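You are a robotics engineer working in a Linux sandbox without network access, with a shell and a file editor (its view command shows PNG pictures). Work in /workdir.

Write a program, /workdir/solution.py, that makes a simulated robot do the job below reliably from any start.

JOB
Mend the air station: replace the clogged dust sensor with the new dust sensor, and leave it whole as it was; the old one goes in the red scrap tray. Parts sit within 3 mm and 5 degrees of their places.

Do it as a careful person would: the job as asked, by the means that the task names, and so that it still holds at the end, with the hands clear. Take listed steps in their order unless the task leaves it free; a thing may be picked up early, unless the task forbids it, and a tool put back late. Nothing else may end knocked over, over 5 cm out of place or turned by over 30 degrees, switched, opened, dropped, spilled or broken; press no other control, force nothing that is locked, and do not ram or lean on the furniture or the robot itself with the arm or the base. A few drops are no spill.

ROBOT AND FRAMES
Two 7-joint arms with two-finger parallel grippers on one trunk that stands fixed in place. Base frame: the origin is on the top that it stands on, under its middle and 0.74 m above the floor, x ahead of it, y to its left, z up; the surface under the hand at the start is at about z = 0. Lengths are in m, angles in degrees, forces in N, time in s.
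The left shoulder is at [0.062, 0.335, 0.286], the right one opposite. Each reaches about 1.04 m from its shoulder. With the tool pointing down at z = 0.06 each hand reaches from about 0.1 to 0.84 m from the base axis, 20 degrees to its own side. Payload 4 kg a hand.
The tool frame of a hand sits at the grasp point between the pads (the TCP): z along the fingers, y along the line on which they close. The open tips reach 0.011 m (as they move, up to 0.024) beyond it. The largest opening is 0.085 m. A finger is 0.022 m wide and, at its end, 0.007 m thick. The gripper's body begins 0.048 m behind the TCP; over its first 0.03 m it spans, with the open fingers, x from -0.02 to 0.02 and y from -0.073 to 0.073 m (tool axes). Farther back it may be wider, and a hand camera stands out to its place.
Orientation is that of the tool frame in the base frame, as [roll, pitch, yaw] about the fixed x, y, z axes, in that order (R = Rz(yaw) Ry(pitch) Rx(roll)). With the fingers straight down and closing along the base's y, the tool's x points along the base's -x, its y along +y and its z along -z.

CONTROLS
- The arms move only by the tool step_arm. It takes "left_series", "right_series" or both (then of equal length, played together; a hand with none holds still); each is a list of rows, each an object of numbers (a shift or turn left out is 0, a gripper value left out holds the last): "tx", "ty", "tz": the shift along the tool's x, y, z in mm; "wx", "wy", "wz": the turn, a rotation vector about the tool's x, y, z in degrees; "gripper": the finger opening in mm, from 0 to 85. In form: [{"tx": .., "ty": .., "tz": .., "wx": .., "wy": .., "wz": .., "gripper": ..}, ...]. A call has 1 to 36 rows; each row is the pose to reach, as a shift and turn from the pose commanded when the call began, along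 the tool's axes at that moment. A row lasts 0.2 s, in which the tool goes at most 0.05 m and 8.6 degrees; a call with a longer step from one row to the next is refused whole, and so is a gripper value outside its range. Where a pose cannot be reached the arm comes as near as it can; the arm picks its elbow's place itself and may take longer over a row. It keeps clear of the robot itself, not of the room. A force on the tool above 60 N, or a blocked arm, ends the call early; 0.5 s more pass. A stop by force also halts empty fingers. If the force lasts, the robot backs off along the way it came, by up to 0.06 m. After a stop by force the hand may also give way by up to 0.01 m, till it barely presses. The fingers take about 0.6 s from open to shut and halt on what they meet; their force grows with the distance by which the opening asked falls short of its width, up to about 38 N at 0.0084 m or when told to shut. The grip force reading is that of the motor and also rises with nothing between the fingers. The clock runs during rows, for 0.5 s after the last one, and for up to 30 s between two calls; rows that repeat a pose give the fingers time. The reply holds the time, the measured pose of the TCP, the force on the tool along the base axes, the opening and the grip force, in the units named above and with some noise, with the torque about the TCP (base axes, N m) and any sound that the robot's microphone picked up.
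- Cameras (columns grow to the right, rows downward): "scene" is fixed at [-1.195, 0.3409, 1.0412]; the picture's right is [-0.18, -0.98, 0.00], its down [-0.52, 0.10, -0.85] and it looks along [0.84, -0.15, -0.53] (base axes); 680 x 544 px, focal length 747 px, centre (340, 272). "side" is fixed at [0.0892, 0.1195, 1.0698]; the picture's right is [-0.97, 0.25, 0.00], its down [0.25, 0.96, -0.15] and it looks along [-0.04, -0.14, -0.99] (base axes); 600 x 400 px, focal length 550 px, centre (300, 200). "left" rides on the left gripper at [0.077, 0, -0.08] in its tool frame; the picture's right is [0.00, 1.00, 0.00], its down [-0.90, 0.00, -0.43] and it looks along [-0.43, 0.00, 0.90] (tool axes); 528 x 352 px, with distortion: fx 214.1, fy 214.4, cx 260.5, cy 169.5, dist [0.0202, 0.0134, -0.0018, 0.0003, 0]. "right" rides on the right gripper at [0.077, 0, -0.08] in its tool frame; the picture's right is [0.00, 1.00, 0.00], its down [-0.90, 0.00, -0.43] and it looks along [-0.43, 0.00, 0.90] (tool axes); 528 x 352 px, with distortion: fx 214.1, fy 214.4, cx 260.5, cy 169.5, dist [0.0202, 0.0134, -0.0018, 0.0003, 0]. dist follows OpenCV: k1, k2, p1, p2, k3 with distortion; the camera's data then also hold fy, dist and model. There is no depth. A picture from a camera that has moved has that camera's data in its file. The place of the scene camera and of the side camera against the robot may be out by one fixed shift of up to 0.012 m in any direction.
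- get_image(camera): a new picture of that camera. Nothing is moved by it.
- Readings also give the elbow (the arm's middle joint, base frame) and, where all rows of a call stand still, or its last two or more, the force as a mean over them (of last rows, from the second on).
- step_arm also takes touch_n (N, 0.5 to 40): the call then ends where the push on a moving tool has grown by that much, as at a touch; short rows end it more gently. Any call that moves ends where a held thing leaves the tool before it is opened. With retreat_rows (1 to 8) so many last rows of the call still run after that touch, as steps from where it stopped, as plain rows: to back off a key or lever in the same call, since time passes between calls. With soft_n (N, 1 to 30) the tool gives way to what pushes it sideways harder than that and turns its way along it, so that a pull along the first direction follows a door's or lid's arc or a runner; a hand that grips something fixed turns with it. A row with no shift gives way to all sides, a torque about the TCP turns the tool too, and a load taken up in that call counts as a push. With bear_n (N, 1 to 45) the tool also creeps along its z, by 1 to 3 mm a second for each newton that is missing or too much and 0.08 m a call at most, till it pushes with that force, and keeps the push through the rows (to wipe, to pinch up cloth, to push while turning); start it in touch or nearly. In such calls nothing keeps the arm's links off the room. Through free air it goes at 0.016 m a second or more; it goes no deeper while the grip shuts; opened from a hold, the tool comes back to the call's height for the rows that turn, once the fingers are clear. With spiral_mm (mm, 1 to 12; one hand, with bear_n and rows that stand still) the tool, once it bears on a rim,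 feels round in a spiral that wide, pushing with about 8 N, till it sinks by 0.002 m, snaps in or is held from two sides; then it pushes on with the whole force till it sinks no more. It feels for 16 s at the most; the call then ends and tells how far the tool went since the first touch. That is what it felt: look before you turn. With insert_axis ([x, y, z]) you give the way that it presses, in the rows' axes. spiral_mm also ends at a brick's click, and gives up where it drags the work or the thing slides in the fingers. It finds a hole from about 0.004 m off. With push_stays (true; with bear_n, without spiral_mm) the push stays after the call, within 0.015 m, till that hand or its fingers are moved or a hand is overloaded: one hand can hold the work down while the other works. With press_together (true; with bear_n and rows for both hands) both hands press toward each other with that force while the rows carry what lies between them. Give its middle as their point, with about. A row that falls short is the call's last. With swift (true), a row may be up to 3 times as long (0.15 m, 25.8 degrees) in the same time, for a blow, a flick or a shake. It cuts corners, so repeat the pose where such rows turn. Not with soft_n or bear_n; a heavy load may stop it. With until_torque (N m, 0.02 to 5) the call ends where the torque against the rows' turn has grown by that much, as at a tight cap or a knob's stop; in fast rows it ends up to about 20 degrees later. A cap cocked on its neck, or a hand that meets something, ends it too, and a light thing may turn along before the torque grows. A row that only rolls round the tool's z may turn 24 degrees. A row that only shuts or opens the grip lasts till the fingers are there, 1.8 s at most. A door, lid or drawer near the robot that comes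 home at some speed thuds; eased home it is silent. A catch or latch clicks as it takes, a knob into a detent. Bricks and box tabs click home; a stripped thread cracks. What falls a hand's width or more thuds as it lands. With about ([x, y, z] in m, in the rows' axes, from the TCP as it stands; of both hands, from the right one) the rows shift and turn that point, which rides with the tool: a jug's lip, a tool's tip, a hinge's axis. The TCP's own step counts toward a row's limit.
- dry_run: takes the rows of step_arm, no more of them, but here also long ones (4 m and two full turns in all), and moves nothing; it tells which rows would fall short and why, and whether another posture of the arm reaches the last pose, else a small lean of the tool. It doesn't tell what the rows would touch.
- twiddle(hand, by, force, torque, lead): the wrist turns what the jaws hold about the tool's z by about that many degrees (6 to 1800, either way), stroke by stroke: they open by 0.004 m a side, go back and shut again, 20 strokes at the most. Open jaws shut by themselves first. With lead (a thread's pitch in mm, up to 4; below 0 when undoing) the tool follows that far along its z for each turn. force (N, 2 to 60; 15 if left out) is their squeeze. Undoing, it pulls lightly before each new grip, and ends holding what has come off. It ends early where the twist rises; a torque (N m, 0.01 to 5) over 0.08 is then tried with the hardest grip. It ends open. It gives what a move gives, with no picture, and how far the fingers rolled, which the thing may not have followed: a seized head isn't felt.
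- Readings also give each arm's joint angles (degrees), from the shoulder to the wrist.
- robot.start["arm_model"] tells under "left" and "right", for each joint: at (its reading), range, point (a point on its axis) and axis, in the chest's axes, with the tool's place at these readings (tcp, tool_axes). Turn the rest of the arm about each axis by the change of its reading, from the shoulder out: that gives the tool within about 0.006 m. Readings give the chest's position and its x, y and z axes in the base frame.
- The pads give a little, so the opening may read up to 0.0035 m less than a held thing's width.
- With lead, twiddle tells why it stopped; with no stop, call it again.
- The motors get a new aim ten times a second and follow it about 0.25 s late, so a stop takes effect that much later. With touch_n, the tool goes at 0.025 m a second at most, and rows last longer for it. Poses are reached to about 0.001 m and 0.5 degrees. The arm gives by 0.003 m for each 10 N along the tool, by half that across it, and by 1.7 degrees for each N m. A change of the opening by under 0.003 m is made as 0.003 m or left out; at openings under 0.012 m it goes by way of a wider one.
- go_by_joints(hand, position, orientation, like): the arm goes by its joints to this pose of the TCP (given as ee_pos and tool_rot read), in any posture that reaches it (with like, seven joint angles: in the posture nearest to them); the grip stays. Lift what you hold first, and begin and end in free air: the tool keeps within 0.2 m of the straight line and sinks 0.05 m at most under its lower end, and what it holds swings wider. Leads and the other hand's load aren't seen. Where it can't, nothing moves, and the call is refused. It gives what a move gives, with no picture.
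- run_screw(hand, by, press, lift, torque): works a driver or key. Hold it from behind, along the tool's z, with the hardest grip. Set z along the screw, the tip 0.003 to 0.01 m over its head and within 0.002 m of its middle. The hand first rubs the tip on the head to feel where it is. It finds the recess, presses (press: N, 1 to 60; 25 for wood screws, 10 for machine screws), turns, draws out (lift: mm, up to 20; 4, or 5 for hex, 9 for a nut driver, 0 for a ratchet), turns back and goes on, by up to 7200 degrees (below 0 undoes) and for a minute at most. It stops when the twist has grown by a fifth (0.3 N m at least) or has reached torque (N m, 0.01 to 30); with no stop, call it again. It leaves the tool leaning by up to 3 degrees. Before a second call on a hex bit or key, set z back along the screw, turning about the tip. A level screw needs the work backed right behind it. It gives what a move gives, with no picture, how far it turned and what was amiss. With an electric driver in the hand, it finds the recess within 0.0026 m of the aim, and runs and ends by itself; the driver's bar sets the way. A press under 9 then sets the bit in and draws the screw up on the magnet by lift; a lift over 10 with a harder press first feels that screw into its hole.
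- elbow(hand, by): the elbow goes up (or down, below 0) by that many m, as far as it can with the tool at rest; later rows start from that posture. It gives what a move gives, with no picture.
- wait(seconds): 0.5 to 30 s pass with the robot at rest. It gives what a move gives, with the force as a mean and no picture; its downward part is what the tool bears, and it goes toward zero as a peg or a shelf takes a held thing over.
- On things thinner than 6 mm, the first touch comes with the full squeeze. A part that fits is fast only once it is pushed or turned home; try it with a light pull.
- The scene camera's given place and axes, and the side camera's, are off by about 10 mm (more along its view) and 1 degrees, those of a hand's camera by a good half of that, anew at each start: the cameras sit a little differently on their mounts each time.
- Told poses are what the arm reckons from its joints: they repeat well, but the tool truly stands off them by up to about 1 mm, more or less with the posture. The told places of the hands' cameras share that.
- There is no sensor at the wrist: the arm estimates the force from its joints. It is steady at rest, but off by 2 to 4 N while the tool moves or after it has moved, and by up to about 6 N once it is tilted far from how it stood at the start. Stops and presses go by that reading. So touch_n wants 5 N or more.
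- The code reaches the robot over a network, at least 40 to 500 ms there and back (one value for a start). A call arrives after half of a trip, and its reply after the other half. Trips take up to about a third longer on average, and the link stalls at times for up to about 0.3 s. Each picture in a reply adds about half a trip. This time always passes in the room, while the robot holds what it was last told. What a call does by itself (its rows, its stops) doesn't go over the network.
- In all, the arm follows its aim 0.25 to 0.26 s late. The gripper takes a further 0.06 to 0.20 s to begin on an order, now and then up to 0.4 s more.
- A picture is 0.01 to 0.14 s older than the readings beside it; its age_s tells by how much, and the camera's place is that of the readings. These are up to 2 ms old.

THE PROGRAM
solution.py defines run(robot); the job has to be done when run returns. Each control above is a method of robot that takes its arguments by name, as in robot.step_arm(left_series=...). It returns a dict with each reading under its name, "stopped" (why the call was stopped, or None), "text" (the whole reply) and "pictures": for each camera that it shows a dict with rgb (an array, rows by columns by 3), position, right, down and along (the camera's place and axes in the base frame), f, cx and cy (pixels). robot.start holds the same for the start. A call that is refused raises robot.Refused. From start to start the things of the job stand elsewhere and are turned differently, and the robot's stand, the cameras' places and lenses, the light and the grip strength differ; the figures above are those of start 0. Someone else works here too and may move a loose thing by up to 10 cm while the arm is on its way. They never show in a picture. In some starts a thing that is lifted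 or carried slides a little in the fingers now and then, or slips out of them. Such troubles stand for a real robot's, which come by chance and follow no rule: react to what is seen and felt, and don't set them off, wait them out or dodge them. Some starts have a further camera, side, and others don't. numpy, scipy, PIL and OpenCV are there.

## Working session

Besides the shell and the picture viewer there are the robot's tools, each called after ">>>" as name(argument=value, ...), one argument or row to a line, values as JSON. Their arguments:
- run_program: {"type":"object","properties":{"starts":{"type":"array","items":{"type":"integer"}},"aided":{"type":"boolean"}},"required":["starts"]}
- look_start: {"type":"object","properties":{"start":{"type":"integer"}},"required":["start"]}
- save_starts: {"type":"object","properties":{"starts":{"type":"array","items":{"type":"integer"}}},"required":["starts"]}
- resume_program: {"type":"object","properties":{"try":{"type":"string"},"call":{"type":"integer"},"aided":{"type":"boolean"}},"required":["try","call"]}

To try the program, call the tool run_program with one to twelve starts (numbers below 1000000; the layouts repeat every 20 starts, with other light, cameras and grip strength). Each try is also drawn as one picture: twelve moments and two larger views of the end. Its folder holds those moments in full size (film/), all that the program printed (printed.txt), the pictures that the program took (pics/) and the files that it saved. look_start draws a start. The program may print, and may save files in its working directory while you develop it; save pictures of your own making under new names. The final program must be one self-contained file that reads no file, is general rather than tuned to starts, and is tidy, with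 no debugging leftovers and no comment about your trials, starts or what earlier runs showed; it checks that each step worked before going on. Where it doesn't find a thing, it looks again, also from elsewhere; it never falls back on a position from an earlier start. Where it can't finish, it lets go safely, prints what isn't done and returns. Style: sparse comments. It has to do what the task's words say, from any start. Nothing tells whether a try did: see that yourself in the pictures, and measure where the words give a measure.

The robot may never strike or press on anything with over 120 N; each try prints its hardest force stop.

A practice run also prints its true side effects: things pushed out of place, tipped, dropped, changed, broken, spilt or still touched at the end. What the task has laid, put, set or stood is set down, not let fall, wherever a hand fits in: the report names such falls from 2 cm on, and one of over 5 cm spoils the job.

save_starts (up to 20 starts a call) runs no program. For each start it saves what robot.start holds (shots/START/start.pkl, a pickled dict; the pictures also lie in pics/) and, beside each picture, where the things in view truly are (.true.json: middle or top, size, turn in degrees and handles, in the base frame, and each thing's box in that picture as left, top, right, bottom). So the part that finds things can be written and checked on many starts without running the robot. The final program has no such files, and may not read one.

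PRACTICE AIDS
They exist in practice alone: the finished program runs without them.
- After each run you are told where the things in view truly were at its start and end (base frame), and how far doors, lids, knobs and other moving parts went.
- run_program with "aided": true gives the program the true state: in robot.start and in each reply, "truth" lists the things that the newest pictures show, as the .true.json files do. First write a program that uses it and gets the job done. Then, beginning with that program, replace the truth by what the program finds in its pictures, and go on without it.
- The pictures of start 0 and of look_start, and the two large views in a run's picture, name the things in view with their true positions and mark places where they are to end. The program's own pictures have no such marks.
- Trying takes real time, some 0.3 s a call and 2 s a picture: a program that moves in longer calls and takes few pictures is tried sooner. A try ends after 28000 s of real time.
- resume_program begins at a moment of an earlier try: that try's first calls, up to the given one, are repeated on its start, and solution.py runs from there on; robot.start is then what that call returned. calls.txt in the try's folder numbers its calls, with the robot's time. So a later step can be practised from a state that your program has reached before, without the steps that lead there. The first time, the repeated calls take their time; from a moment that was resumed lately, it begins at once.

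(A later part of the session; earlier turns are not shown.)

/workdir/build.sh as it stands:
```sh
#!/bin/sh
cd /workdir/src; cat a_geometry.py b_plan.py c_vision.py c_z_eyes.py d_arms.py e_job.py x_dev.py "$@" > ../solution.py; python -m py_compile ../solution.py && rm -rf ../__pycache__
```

>>> run_program(
  starts=[701,702,705,707,711,712,717,719],
  aided=true,
)

```text
start 701: the program ran to its end; ended at 461 s after 256 calls; force stops 0; side effects: none; picture: runs/031_start701/film.png
truly, at the start (base frame, m): air station base middle [0.143, 0.157, 0.024], turned 161.0 degrees; new dust sensor middle [0.086, -0.063, 0.011], turned -28.0 degrees; air station hood middle [0.143, 0.157, 0.032], turned 161.0 degrees; red scrap tray top [0.221, -0.006, 0.004], turned -126.0 degrees; red plug middle [0.448, 0.493, 0.006], turned 135.0 degrees; green plug middle [0.377, 0.422, 0.006], turned -45.0 degrees; red plug middle [0.479, 0.462, 0.006], turned 135.0 degrees; green plug middle [0.408, 0.391, 0.006], turned -45.0 degrees; orange power switch middle [0.506, 0.243, 0.089], slid to 0.0 (shut 0.0, open 0.016); scrap tray middle [0.221, -0.006, 0.011], turned -126.0 degrees; yellow plug middle [0.512, 0.43, 0.006], turned 135.0 degrees; blue plug middle [0.44, 0.358, 0.006], turned -45.0 degrees; yellow plug middle [0.543, 0.398, 0.006], turned 135.0 degrees; blue plug middle [0.471, 0.327, 0.006], turned -45.0 degrees; green patch lead middle [0.303, 0.317, 0.003]; blue patch lead middle [0.366, 0.253, 0.003]
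truly, at the end (base frame, m): air station base middle [0.143, 0.158, 0.024], turned 161.0 degrees; new dust sensor middle [0.143, 0.158, 0.026], turned -19.0 degrees; air station hood middle [0.143, 0.158, 0.032], turned 161.0 degrees; clogged dust sensor middle [0.221, -0.005, 0.015], turned 144.0 degrees; red scrap tray top [0.221, -0.006, 0.004], turned -125.0 degrees; green patch lead middle [0.303, 0.317, 0.003]; scrap tray middle [0.221, -0.006, 0.011], turned -125.0 degrees; blue patch lead middle [0.366, 0.253, 0.003]; orange power switch middle [0.506, 0.243, 0.089], slid to 0.0 (shut 0.0, open 0.016); green plug middle [0.377, 0.422, 0.006], turned -45.0 degrees; green plug middle [0.408, 0.391, 0.006], turned -45.0 degrees; red plug middle [0.448, 0.493, 0.006], turned 135.0 degrees; red plug middle [0.479, 0.462, 0.006], turned 135.0 degrees; patch chart middle [0.709, 0.161, 0.187], turned -135.0 degrees
truly, parts that move: orange power switch slides from 0 (shut) to 16 (open) mm: 0 at the start, 0 to 0 on the way, 0 at the end
Trouble: injected.
Trouble: injected.
The air station is mended.

start 702: the program ran to its end; ended at 572 s after 313 calls; force stops 0; side effects: none; picture: runs/031_start702/film.png
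truly, at the start (base frame, m): air station base middle [0.255, 0.097, 0.024], turned -137.0 degrees; new dust sensor middle [0.156, -0.061, 0.011], turned -62.0 degrees; air station hood middle [0.255, 0.097, 0.032], turned -137.0 degrees; red scrap tray top [0.303, -0.037, 0.004], turned -135.0 degrees; orange power switch middle [0.576, 0.243, 0.089], slid to 0.0 (shut 0.0, open 0.016); blue plug middle [0.511, 0.358, 0.006], turned -45.0 degrees; green plug middle [0.478, 0.391, 0.006], turned -45.0 degrees; blue plug middle [0.542, 0.327, 0.006], turned -45.0 degrees; yellow plug middle [0.582, 0.43, 0.006], turned 135.0 degrees; red plug middle [0.55, 0.462, 0.006], turned 135.0 degrees; green plug middle [0.447, 0.422, 0.006], turned -45.0 degrees; yellow plug middle [0.613, 0.398, 0.006], turned 135.0 degrees; red plug middle [0.519, 0.493, 0.006], turned 135.0 degrees; blue patch lead middle [0.437, 0.253, 0.003]; green patch lead middle [0.374, 0.317, 0.003]; scrap tray middle [0.303, -0.037, 0.011], turned -135.0 degrees
truly, at the end (base frame, m): air station base middle [0.254, 0.098, 0.024], turned -137.0 degrees; new dust sensor middle [0.255, 0.097, 0.026], turned -136.0 degrees; air station hood middle [0.254, 0.098, 0.032], turned -136.0 degrees; clogged dust sensor middle [0.302, -0.037, 0.015], turned 164.0 degrees; red scrap tray top [0.303, -0.037, 0.004], turned -135.0 degrees; green patch lead middle [0.374, 0.317, 0.003]; blue patch lead middle [0.437, 0.253, 0.003]; green plug middle [0.478, 0.391, 0.006], turned -45.0 degrees; green plug middle [0.447, 0.422, 0.006], turned -45.0 degrees; blue plug middle [0.511, 0.358, 0.006], turned -45.0 degrees; orange power switch middle [0.576, 0.243, 0.089], slid to 0.0 (shut 0.0, open 0.016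); scrap tray middle [0.303, -0.037, 0.011], turned -135.0 degrees; red plug middle [0.55, 0.462, 0.006], turned 135.0 degrees; red plug middle [0.519, 0.493, 0.006], turned 135.0 degrees; yellow plug middle [0.582, 0.43, 0.006], turned 135.0 degrees; yellow plug middle [0.613, 0.398, 0.006], turned 135.0 degrees
truly, parts that move: orange power switch slides from 0 (shut) to 16 (open) mm: 0 at the start, 0 to 0 on the way, 0 at the end
Trouble: injected.
Trouble: injected.
The air station is mended.

start 705: the program ran to its end; ended at 1702 s after 913 calls; force stops 0; side effects: as hood is still touched; picture: runs/031_start705/film.png
truly, at the start (base frame, m): air station base middle [0.209, 0.119, 0.024], turned -163.0 degrees; new dust sensor middle [0.137, -0.061, 0.011], turned -73.0 degrees; air station hood middle [0.209, 0.119, 0.032], turned -163.0 degrees; red scrap tray top [0.303, -0.037, 0.004], turned -135.0 degrees; orange power switch middle [0.576, 0.242, 0.089], slid to 0.0 (shut 0.0, open 0.016); scrap tray middle [0.303, -0.037, 0.011], turned -135.0 degrees; green plug middle [0.478, 0.391, 0.006], turned -45.0 degrees; green plug middle [0.447, 0.422, 0.006], turned -45.0 degrees; blue plug middle [0.511, 0.358, 0.006], turned -45.0 degrees; blue plug middle [0.542, 0.327, 0.006], turned -45.0 degrees; red plug middle [0.55, 0.462, 0.006], turned 135.0 degrees; green patch lead middle [0.374, 0.317, 0.003]; red plug middle [0.519, 0.493, 0.006], turned 135.0 degrees; yellow plug middle [0.582, 0.429, 0.006], turned 135.0 degrees; blue patch lead middle [0.437, 0.253, 0.003]; yellow plug middle [0.613, 0.398, 0.006], turned 135.0 degrees
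truly, at the end (base frame, m): air station base middle [0.209, 0.119, 0.024], turned -162.0 degrees; new dust sensor middle [0.137, -0.061, 0.011], turned -73.0 degrees; clamp bar middle [0.209, 0.119, 0.042], turned -162.0 degrees; air station hood middle [0.208, 0.12, 0.102], turned -164.0 degrees; clogged dust sensor middle [0.209, 0.119, 0.026], turned -162.0 degrees; red scrap tray top [0.303, -0.037, 0.004], turned -135.0 degrees; scrap tray middle [0.303, -0.037, 0.011], turned -135.0 degrees; green patch lead middle [0.374, 0.317, 0.003]; blue patch lead middle [0.437, 0.253, 0.003]; orange power switch middle [0.576, 0.242, 0.089], slid to 0.0 (shut 0.0, open 0.016); blue plug middle [0.511, 0.358, 0.006], turned -45.0 degrees; orange t-shirt middle [-0.238, -0.065, 0.026], its own corners (two of the hem, then the upper outer ends) [[-0.245, -0.047, 0.001], [-0.262, -0.112, 0.001], [-0.272, -0.153, 0.005], [-0.233, 0.034, 0.001]], the middle of its top edge [-0.319, -0.146, 0.001], 24% lying open
truly, parts that move: orange power switch slides from 0 (shut) to 16 (open) mm: 0 at the start, 0 to 0 on the way, 0 at the end
Trouble: the hood did not come off.
Trouble: the hood did not come off.
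Trouble: the hood did not come off.
Trouble: the hood did not come off.
Trouble: the hood did not come off.
Trouble: the hood did not come off.
Trouble: the hood did not come off.
Trouble: the hood did not come off.
Trouble: the hood did not come off.
Trouble: the hood did not come off.
Trouble: no free way for the holding hand.
Trouble: the hood did not come off.
Trouble: the hood did not come off.
Trouble: the hood did not come off.
Trouble: the hood did not come off.
Trouble: the hood did not come off.
Trouble: the hood did not come off.
Trouble: the hood did not come off.
Trouble: the hood did not come off.
Trouble: the hood did not come off.
Trouble: the hood did not come off.
Trouble: the hood did not come off.
Trouble: the hood did not come off.
Trouble: the hood did not come off.
Trouble: the hood did not come off.
Not done: the clogged sensor is not in the scrap tray; the new sensor is not in its socket.

start 707: the program ran to its end; ended at 500 s after 254 calls; force stops 0; side effects: none; picture: runs/031_start707/film.png
truly, at the start (base frame, m): air station base middle [0.272, 0.11, 0.024], turned -139.0 degrees; new dust sensor middle [0.223, -0.042, 0.011], turned -48.0 degrees; air station hood middle [0.272, 0.11, 0.032], turned -139.0 degrees; red scrap tray top [0.341, 0.018, 0.004], turned 125.0 degrees; orange power switch middle [0.576, 0.242, 0.089], slid to 0.0 (shut 0.0, open 0.016); blue plug middle [0.511, 0.358, 0.006], turned -45.0 degrees; green plug middle [0.478, 0.391, 0.006], turned -45.0 degrees; blue plug middle [0.542, 0.327, 0.006], turned -45.0 degrees; green plug middle [0.447, 0.422, 0.006], turned -45.0 degrees; yellow plug middle [0.582, 0.429, 0.006], turned 135.0 degrees; red plug middle [0.55,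 0.462, 0.006], turned 135.0 degrees; yellow plug middle [0.613, 0.398, 0.006], turned 135.0 degrees; red plug middle [0.519, 0.493, 0.006], turned 135.0 degrees; blue patch lead middle [0.437, 0.253, 0.003]; green patch lead middle [0.374, 0.317, 0.003]; patch chart middle [0.78, 0.161, 0.187], turned -135.0 degrees
truly, at the end (base frame, m): air station base middle [0.272, 0.11, 0.024], turned -139.0 degrees; new dust sensor middle [0.272, 0.11, 0.026], turned -139.0 degrees; air station hood middle [0.272, 0.11, 0.032], turned -139.0 degrees; clogged dust sensor middle [0.341, 0.019, 0.015], turned -144.0 degrees; red scrap tray top [0.341, 0.018, 0.004], turned 125.0 degrees; green patch lead middle [0.374, 0.317, 0.003]; blue patch lead middle [0.437, 0.253, 0.003]; green plug middle [0.478, 0.391, 0.006], turned -45.0 degrees; green plug middle [0.447, 0.422, 0.006], turned -45.0 degrees; blue plug middle [0.511, 0.358, 0.006], turned -45.0 degrees; scrap tray middle [0.341, 0.018, 0.011], turned 125.0 degrees; orange power switch middle [0.576, 0.242, 0.089], slid to 0.0 (shut 0.0, open 0.016); blue plug middle [0.542, 0.327, 0.006], turned -45.0 degrees; red plug middle [0.55, 0.462, 0.006], turned 135.0 degrees; red plug middle [0.519, 0.493, 0.006], turned 135.0 degrees; yellow plug middle [0.582, 0.429, 0.006], turned 135.0 degrees
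truly, parts that move: orange power switch slides from 0 (shut) to 16 (open) mm: 0 at the start, 0 to 0 on the way, 0 at the end
Trouble: injected.
Trouble: injected.
The air station is mended.

start 711: the program ran to its end; ended at 500 s after 283 calls; force stops 0; side effects: none; picture: runs/031_start711/film.png
truly, at the start (base frame, m): air station base middle [0.238, -0.12, 0.024], turned -68.0 degrees; new dust sensor middle [0.273, 0.059, 0.011], turned 122.0 degrees; air station hood middle [0.238, -0.12, 0.032], turned -68.0 degrees; red scrap tray top [0.386, -0.203, 0.004], turned 3.0 degrees; orange power switch middle [0.436, 0.279, 0.089], slid to 0.0 (shut 0.0, open 0.016); scrap tray middle [0.386, -0.203, 0.011], turned 3.0 degrees; patch chart middle [0.637, 0.365, 0.187], turned -90.0 degrees; blue patch lead middle [0.33, 0.188, 0.003]; orange t-shirt middle [0.078, -0.514, 0.026], its own corners (two of the hem, then the upper outer ends) [[0.06, -0.506, 0.001], [0.094, -0.565, 0.001], [0.116, -0.601, 0.005], [0.012, -0.441, 0.001]], the middle of its top edge [0.079, -0.629, 0.001], 24% lying open
truly, at the end (base frame, m): air station base middle [0.238, -0.12, 0.024], turned -68.0 degrees; new dust sensor middle [0.238, -0.12, 0.026], turned 112.0 degrees; air station hood middle [0.238, -0.12, 0.032], turned 112.0 degrees; clogged dust sensor middle [0.387, -0.204, 0.015], turned -57.0 degrees; red scrap tray top [0.386, -0.203, 0.004], turned 3.0 degrees; scrap tray middle [0.386, -0.203, 0.011], turned 3.0 degrees; orange t-shirt middle [0.078, -0.514, 0.026], its own corners (two of the hem, then the upper outer ends) [[0.06, -0.506, 0.001], [0.094, -0.565, 0.001], [0.116, -0.601, 0.005], [0.012, -0.441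, 0.001]], the middle of its top edge [0.079, -0.629, 0.001], 24% lying open; green patch lead middle [0.24, 0.188, 0.003]; blue patch lead middle [0.33, 0.188, 0.003]; orange power switch middle [0.436, 0.279, 0.089], slid to 0.0 (shut 0.0, open 0.016)
truly, parts that move: orange power switch slides from 0 (shut) to 16 (open) mm: 0 at the start, 0 to 0 on the way, 0 at the end
Trouble: injected.
Trouble: injected.
The air station is mended.

start 712: the program ran to its end; ended at 542 s after 305 calls; force stops 0; side effects: none; picture: runs/031_start712/film.png
truly, at the start (base frame, m): air station base middle [0.193, 0.137, 0.024], turned -180.0 degrees; new dust sensor middle [0.319, 0.032, 0.011], turned -124.0 degrees; air station hood middle [0.193, 0.137, 0.032], turned -180.0 degrees; red scrap tray top [0.257, -0.055, 0.004], turned 28.0 degrees; red plug middle [0.519, 0.493, 0.006], turned 135.0 degrees; red plug middle [0.55, 0.462, 0.006], turned 135.0 degrees; green plug middle [0.447, 0.422, 0.006], turned -45.0 degrees; yellow plug middle [0.582, 0.429, 0.006], turned 135.0 degrees; green plug middle [0.478, 0.391, 0.006], turned -45.0 degrees; yellow plug middle [0.613, 0.398, 0.006], turned 135.0 degrees; blue plug middle [0.511, 0.358, 0.006], turned -45.0 degrees; scrap tray middle [0.257, -0.055, 0.011], turned 28.0 degrees; blue plug middle [0.542, 0.327, 0.006], turned -45.0 degrees; orange power switch middle [0.576, 0.242, 0.089], slid to 0.0 (shut 0.0, open 0.016); green patch lead middle [0.374, 0.317, 0.003]; blue patch lead middle [0.437, 0.253, 0.003]
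truly, at the end (base frame, m): air station base middle [0.194, 0.141, 0.024], turned 178.0 degrees; new dust sensor middle [0.194, 0.141, 0.026], turned 179.0 degrees; air station hood middle [0.194, 0.141, 0.032], turned -1.0 degrees; clogged dust sensor middle [0.257, -0.055, 0.015], turned 148.0 degrees; red scrap tray top [0.257, -0.055, 0.004], turned 28.0 degrees; green plug middle [0.447, 0.422, 0.006], turned -45.0 degrees; green plug middle [0.478, 0.391, 0.006], turned -45.0 degrees; blue plug middle [0.511, 0.358, 0.006], turned -45.0 degrees; red plug middle [0.519, 0.493, 0.006], turned 135.0 degrees; red plug middle [0.55, 0.462, 0.006], turned 135.0 degrees; green patch lead middle [0.374, 0.317, 0.003]; blue plug middle [0.542, 0.327, 0.006], turned -45.0 degrees; yellow plug middle [0.582, 0.429, 0.006], turned 135.0 degrees; blue patch lead middle [0.437, 0.253, 0.003]; orange power switch middle [0.576, 0.242, 0.089], slid to 0.0 (shut 0.0, open 0.016); yellow plug middle [0.613, 0.398, 0.006], turned 135.0 degrees
truly, parts that move: orange power switch slides from 0 (shut) to 16 (open) mm: 0 at the start, 0 to 0 on the way, 0 at the end
Trouble: injected.
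Trouble: injected.
The air station is mended.

start 717: the program ran to its end; ended at 1349 s after 861 calls; force stops 0; side effects: none; picture: runs/031_start717/film.png
truly, at the start (base frame, m): air station base middle [0.185, 0.116, 0.024], turned -111.0 degrees; new dust sensor middle [0.143, -0.057, 0.011], turned -155.0 degrees; air station hood middle [0.185, 0.116, 0.032], turned -111.0 degrees; red scrap tray top [0.308, 0.03, 0.004], turned 3.0 degrees; scrap tray middle [0.308, 0.03, 0.011], turned 3.0 degrees; orange power switch middle [0.541, 0.207, 0.089], slid to 0.0 (shut 0.0, open 0.016); red plug middle [0.483, 0.458, 0.006], turned 135.0 degrees; green plug middle [0.412, 0.386, 0.006], turned -45.0 degrees; blue patch lead middle [0.402, 0.218, 0.003]; red plug middle [0.515, 0.427, 0.006], turned 135.0 degrees; green plug middle [0.443, 0.355, 0.006], turned -45.0 degrees; yellow plug middle [0.547, 0.394, 0.006], turned 135.0 degrees; blue plug middle [0.476, 0.323, 0.006], turned -45.0 degrees; yellow plug middle [0.578, 0.363, 0.006], turned 135.0 degrees; blue plug middle [0.507, 0.292, 0.006], turned -45.0 degrees; green patch lead middle [0.338, 0.281, 0.003]
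truly, at the end (base frame, m): air station base middle [0.186, 0.116, 0.024], turned -111.0 degrees; new dust sensor middle [0.186, 0.116, 0.026], turned -111.0 degrees; clamp bar middle [0.186, 0.116, 0.042], turned -111.0 degrees; air station hood middle [0.37, -0.282, 0.02], turned -168.0 degrees; clogged dust sensor middle [0.282, 0.031, 0.015], turned -112.0 degrees; red scrap tray top [0.282, 0.031, 0.004], turned 9.0 degrees; scrap tray middle [0.282, 0.031, 0.011], turned 9.0 degrees; blue patch lead middle [0.402, 0.218, 0.003]; green patch lead middle [0.338, 0.281, 0.003]; blue plug middle [0.507, 0.292, 0.006], turned -45.0 degrees; blue plug middle [0.476, 0.323, 0.006], turned -45.0 degrees; green plug middle [0.443, 0.355, 0.006], turned -45.0 degrees; green plug middle [0.412, 0.386, 0.006], turned -45.0 degrees; yellow plug middle [0.578, 0.363, 0.006], turned 135.0 degrees; yellow plug middle [0.547, 0.394, 0.006], turned 135.0 degrees; red plug middle [0.515, 0.427, 0.006], turned 135.0 degrees
truly, parts that move: orange power switch slides from 0 (shut) to 16 (open) mm: 0 at the start, 0 to 0 on the way, 0 at the end
Trouble: injected.
Trouble: the fingers met something above the clamp bar.
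Trouble: the left hand was held up on its way.
Trouble: the hood is not to be seen where it was.
Trouble: the hood is not to be seen where it was.
Trouble: found no way to take the hood.
Not done: the hood is not snapped on.

start 719: the program ran to its end; ended at 552 s after 314 calls; force stops 0; side effects: none; picture: runs/031_start719/film.png
truly, at the start (base frame, m): air station base middle [0.22, 0.111, 0.024], turned -126.0 degrees; new dust sensor middle [0.135, 0.011, 0.011], turned -101.0 degrees; air station hood middle [0.22, 0.111, 0.032], turned -126.0 degrees; red scrap tray top [0.33, 0.04, 0.004], turned 42.0 degrees; scrap tray middle [0.33, 0.04, 0.011], turned 42.0 degrees; red plug middle [0.483, 0.458, 0.006], turned 135.0 degrees; red plug middle [0.515, 0.427, 0.006], turned 135.0 degrees; green plug middle [0.412, 0.386, 0.006], turned -45.0 degrees; yellow plug middle [0.547, 0.394, 0.006], turned 135.0 degrees; green plug middle [0.443, 0.355, 0.006], turned -45.0 degrees; blue plug middle [0.476, 0.323, 0.006], turned -45.0 degrees; yellow plug middle [0.578, 0.363, 0.006], turned 135.0 degrees; orange power switch middle [0.541, 0.207, 0.089], slid to 0.0 (shut 0.0, open 0.016); blue plug middle [0.507, 0.292, 0.006], turned -45.0 degrees; blue patch lead middle [0.402, 0.218, 0.003]; green patch lead middle [0.338, 0.281, 0.003]
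truly, at the end (base frame, m): air station base middle [0.221, 0.11, 0.024], turned -126.0 degrees; new dust sensor middle [0.221, 0.111, 0.026], turned -127.0 degrees; air station hood middle [0.221, 0.111, 0.032], turned -126.0 degrees; clogged dust sensor middle [0.33, 0.039, 0.015], turned -77.0 degrees; red scrap tray top [0.33, 0.038, 0.004], turned 43.0 degrees; green plug middle [0.443, 0.355, 0.006], turned -45.0 degrees; green plug middle [0.412, 0.386, 0.006], turned -45.0 degrees; green patch lead middle [0.338, 0.281, 0.003]; blue plug middle [0.476, 0.323, 0.006], turned -45.0 degrees; blue patch lead middle [0.402, 0.218, 0.003]; blue plug middle [0.507, 0.292, 0.006], turned -45.0 degrees; orange power switch middle [0.541, 0.207, 0.089], slid to 0.0 (shut 0.0, open 0.016); scrap tray middle [0.33, 0.038, 0.011], turned 43.0 degrees; red plug middle [0.515, 0.427, 0.006], turned 135.0 degrees; red plug middle [0.483, 0.458, 0.006], turned 135.0 degrees; yellow plug middle [0.547, 0.394, 0.006], turned 135.0 degrees
truly, parts that move: orange power switch slides from 0 (shut) to 16 (open) mm: 0 at the start, 0 to 0 on the way, 0 at the end
Trouble: injected.
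Trouble: the fingers did not close on the new sensor.
Trouble: the new sensor left the fingers.
Trouble: injected.
The air station is mended.
```

```bash
cd /workdir; ./build.sh; wc -l src/*.py solution.py; cat runs/031_start705/log.txt | head -120
```

```text
   231 src/a_geometry.py
   408 src/b_plan.py
   252 src/c_vision.py
   345 src/c_z_eyes.py
   204 src/d_arms.py
   458 src/e_job.py
    61 src/x_dev.py
  1959 solution.py
  3918 total
  p1 c1 l survey<run |  |base [-209. -119.   -0.] -17.0 t0 u4.5  {'hood', 'bar', 'base', 'old', 'tray', 'new'}
  p2 c2 r survey<run | tray s1.00 v1.00 c1.00 x6 |base [-209. -119.   -0.] -17.0 t0 u4.4 CHANGE  {'hood', 'bar', 'base', 'old', 'new'}
## plan {('hood', 'base'), ('hood', None)} [0.8555 0.2934 0.7036]
   elbow left True 0.004
  p3 c17 l survey<run | hood s0.90 v1.00 c1.00 x0; new s1.00 v1.00 c0.99 x1; tray s1.00 v1.00 c1.00 x9 |base [ 0.9  3.4 -0. ] -1.0 t0 u3.6 CHANGE  
  p4 c25 r survey<run | hood s0.97 v1.00 c1.00 x4; new s1.00 v1.00 c0.96 x2; tray s1.00 v1.00 c1.00 x4 |base [ 1.5 -0.3 -0. ] -0.9 t0 u2.2  
  p5 c29 r calibrate | hood s0.82 v1.00 c1.00 x7 |base [-0.1 -0.6 -0. ] -0.7 t0 u1.4  
  p6 c33 r calibrate | hood s1.00 v1.00 c1.00 x8 |base [-0.5 -0.5 -0. ] -0.6 t0 u0.9  
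   elbow right True 0.012
  p7 c41 r reach | hood s0.99 v0.79 c1.00 x1 |hood [-0.7 -0.2  0. ] -0.7 t0 u0.6  
  p8 c43 r reach | hood s0.99 v1.00 c1.00 x1 |hood [-0.8 -0.2  0. ] -0.7 t0 u0.6  
open 2.4 right 0.068 [0.052 0.   ]
hold True -0.0001 3.3
pull 0.0023 -0.4 24.2 
pull 0.0059 0.4 24.0 
pull 0.0089 -0.7 24.2 
pull 0.0116 0.2 24.0 
pull 0.0152 -0.5 24.0 
## Trouble: the hood did not come off.
  p9 c68 r recover<run | hood s1.00 v1.00 c1.00 x6 |hood [-0.8 -1.  -1. ] -0.7 t0 u0.6  
  p10 c80 l calibrate | hood s0.99 v1.00 c1.00 x1 |base [-0.5 -0.8 -0. ] 0.3 t0 u1.1  
  p11 c84 l calibrate | hood s0.98 v1.00 c1.00 x1 |base [-0.2 -0.8 -0. ] 0.3 t0 u1.0  
  p12 c89 l reach | hood s0.99 v0.99 c1.00 x1 |hood [ 0.3 -0.5 -1. ] -0.7 t0 u0.7  
  p13 c91 l reach | hood s0.98 v1.00 c1.00 x0 |hood [ 0.2 -0.5 -1. ] -0.7 t0 u0.7  
open 3.2 left 0.068 [-0.052  0.   ]
   elbow right True 0.012
hold True -0.0006 1.7
pull 0.0027 0.1 17.7 
pull 0.0061 -0.6 17.7 
pull 0.009 0.3 17.7 
pull 0.0124 -0.4 17.6 
pull 0.0141 -1.9 17.7 
## Trouble: the hood did not come off.
  p14 c119 l recover<run | hood s0.94 v1.00 c1.00 x2 |hood [ 0.2  0.4 -1. ] 0.3 t0 u0.7  
  p15 c125 r reach | hood s1.00 v0.90 c1.00 x2 |hood [-0.1  0.1 -1. ] 0.2 t0 u0.5  
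  p16 c127 r reach | hood s0.99 v1.00 c1.00 x2 |hood [-0.4 -0.1 -1. ] 0.2 t0 u0.5  
open 3.3 right 0.0 [0.058 0.032]
hold True -0.0019 2.9
pull 0.0029 -1.7 23.3 
pull 0.006 -1.6 23.3 
pull 0.0093 -2.2 23.3 
pull 0.0124 -0.1 23.1 
pull 0.0152 -0.5 23.1 
## Trouble: the hood did not come off.
  p17 c150 r recover<run | hood s1.00 v1.00 c1.00 x5 |hood [-0.4 -0.9 -1. ] 0.1 t0 u0.5  
  p18 c155 r reach | hood s1.00 v0.90 c1.00 x3 |hood [-0.5 -0.6 -1. ] 0.2 t0 u0.5  
  p19 c157 r reach | hood s0.99 v1.00 c1.00 x2 |hood [-0.5 -0.5 -1. ] 0.1 t0 u0.5  
open 3.3 right 0.0 [ 0.058 -0.032]
hold True -0.0019 2.4
pull 0.0029 -1.3 24.5 
pull 0.006 -0.8 24.4 
pull 0.0092 0.4 24.4 
pull 0.0124 -0.5 24.4 
pull 0.0153 -1.1 24.4 
## Trouble: the hood did not come off.
  p20 c182 r recover<run | hood s0.99 v1.00 c1.00 x4 |hood [ 0.3 -0.5 -1. ] 0.1 t0 u0.5  
  p21 c192 l reach | hood s0.96 v1.00 c1.00 x1 |hood [ 0.5 -0.6 -1. ] 0.0 t0 u0.5  
  p22 c194 l reach | hood s0.99 v1.00 c1.00 x1 |hood [ 0.5 -0.4 -1. ] 0.0 t0 u0.5  
open 3.4 left 0.0 [-0.058  0.032]
hold True -0.0022 1.4
pull 0.0028 0.7 17.5 
pull 0.0056 0.0 17.5 
pull 0.0087 0.2 17.6 
pull 0.0117 0.6 17.6 
pull 0.0153 0.5 17.7 
## Trouble: the hood did not come off.
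  p23 c220 l recover<run | hood s0.99 v1.00 c1.00 x2 |hood [-0.3  0.6 -1. ] 0.0 t0 u0.5  
  p24 c227 l reach | hood s0.89 v1.00 c1.00 x2 |hood [-0.1  0.4 -1. ] 0.1 t0 u0.5  
  p25 c229 l reach | hood s0.99 v1.00 c1.00 x1 |hood [ 0.1  0.5 -1. ] 0.1 t0 u0.5  
open 4.1 left 0.0 [-0.0595 -0.0335]
hold True -0.0021 2.2
pull 0.003 -1.6 18.9 
pull 0.0064 -1.1 18.8 
pull 0.009 -1.1 18.9 
pull 0.0128 -1.7 18.9 
pull 0.0155 -1.5 18.7 
## Trouble: the hood did not come off.
  p26 c252 l recover<run | hood s0.99 v1.00 c1.00 x0 |hood [ 1.   0.4 -1. ] 0.1 t0 u0.5  
  p27 c259 l reach | hood s0.97 v1.00 c1.00 x1 |hood [ 0.8  0.4 -1. ] 0.2 t0 u0.5  
  p28 c261 l reach | hood s0.99 v1.00 c1.00 x1 |hood [ 1.   0.4 -1. ] 0.1 t0 u0.5  
open 4.4 left 0.0 [ 0.058 -0.032]
   elbow right True 0.011
hold True -0.0022 0.3
pull 0.0027 -1.1 17.4 
pull 0.0059 -2.0 17.2 
pull 0.0092 -2.1 17.3 
pull 0.012 -3.2 17.3 
pull 0.0148 -2.5 17.4 
## Trouble: the hood did not come off.
  p29 c286 l recover<run | hood s0.99 v1.00 c1.00 x2 |hood [ 0.2  0.4 -1. ] 0.1 t0 u0.5  
   elbow left True 0.004
  p30 c299 l reach | hood s1.00 v1.00 c1.00 x3 |hood [-0.5  0.1 -1. ] 0.1 t0 u0.4  
  p31 c301 l reach | hood s1.00 v1.00 c1.00 x0 |hood [-0.5  0.2 -1. ] 0.1 t0 u0.4  
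open 4.7 left 0.0 [0.0595 0.0335]
   elbow right True 0.012
hold True -0.0025 0.0
pull 0.0027 0.8 13.8 
pull 0.0056 0.0 13.9 
pull 0.0086 -0.1 13.9 
pull 0.0116 0.8 13.9 
pull 0.0148 -0.9 13.9 
## Trouble: the hood did not come off.
  p32 c327 l recover<run | hood s1.00 v1.00 c1.00 x0 |hood [-0.5  0.1 -1. ] 0.1 t0 u0.4  
  p33 c330 l reach | hood s1.00 v1.00 c1.00 x2 |hood [-0.2  0.4 -1. ] 0.1 t0 u0.4  
  p34 c332 l reach | hood s0.99 v1.00 c1.00 x2 |hood [ 0.1  0.2 -1. ] 0.1 t0 u0.4  
open 4.7 left 0.068 [0.042 0.   ]
hold True -0.0006 0.8
pull 0.0026 -1.3 16.0 
pull 0.0056 -0.6 15.9 
pull 0.009 -1.4 16.0 
pull 0.0116 -2.2 15.8 
pull 0.014 -5.8 16.0 
## Trouble: the hood did not come off.
  p35 c356 l recover<run | hood s0.98 v1.00 c1.00 x0 |hood [ 0.1  0.3 -1. ] 0.1 t0 u0.4  
  p36 c362 r reach | hood s0.99 v0.84 c1.00 x4 |hood [-0.2 -0.6 -1. ] 0.1 t0 u0.4  
  p37 c364 r reach | hood s0.90 v1.00 c1.00 x4 |hood [-0.6 -0.5 -1. ] 0.0 t0 u0.4  
open 6.5 right 0.068 [-0.042  0.   ]
hold True -0.0003 1.0
pull 0.003 -2.6 26.7 
pull 0.0058 -1.8 26.7 
```

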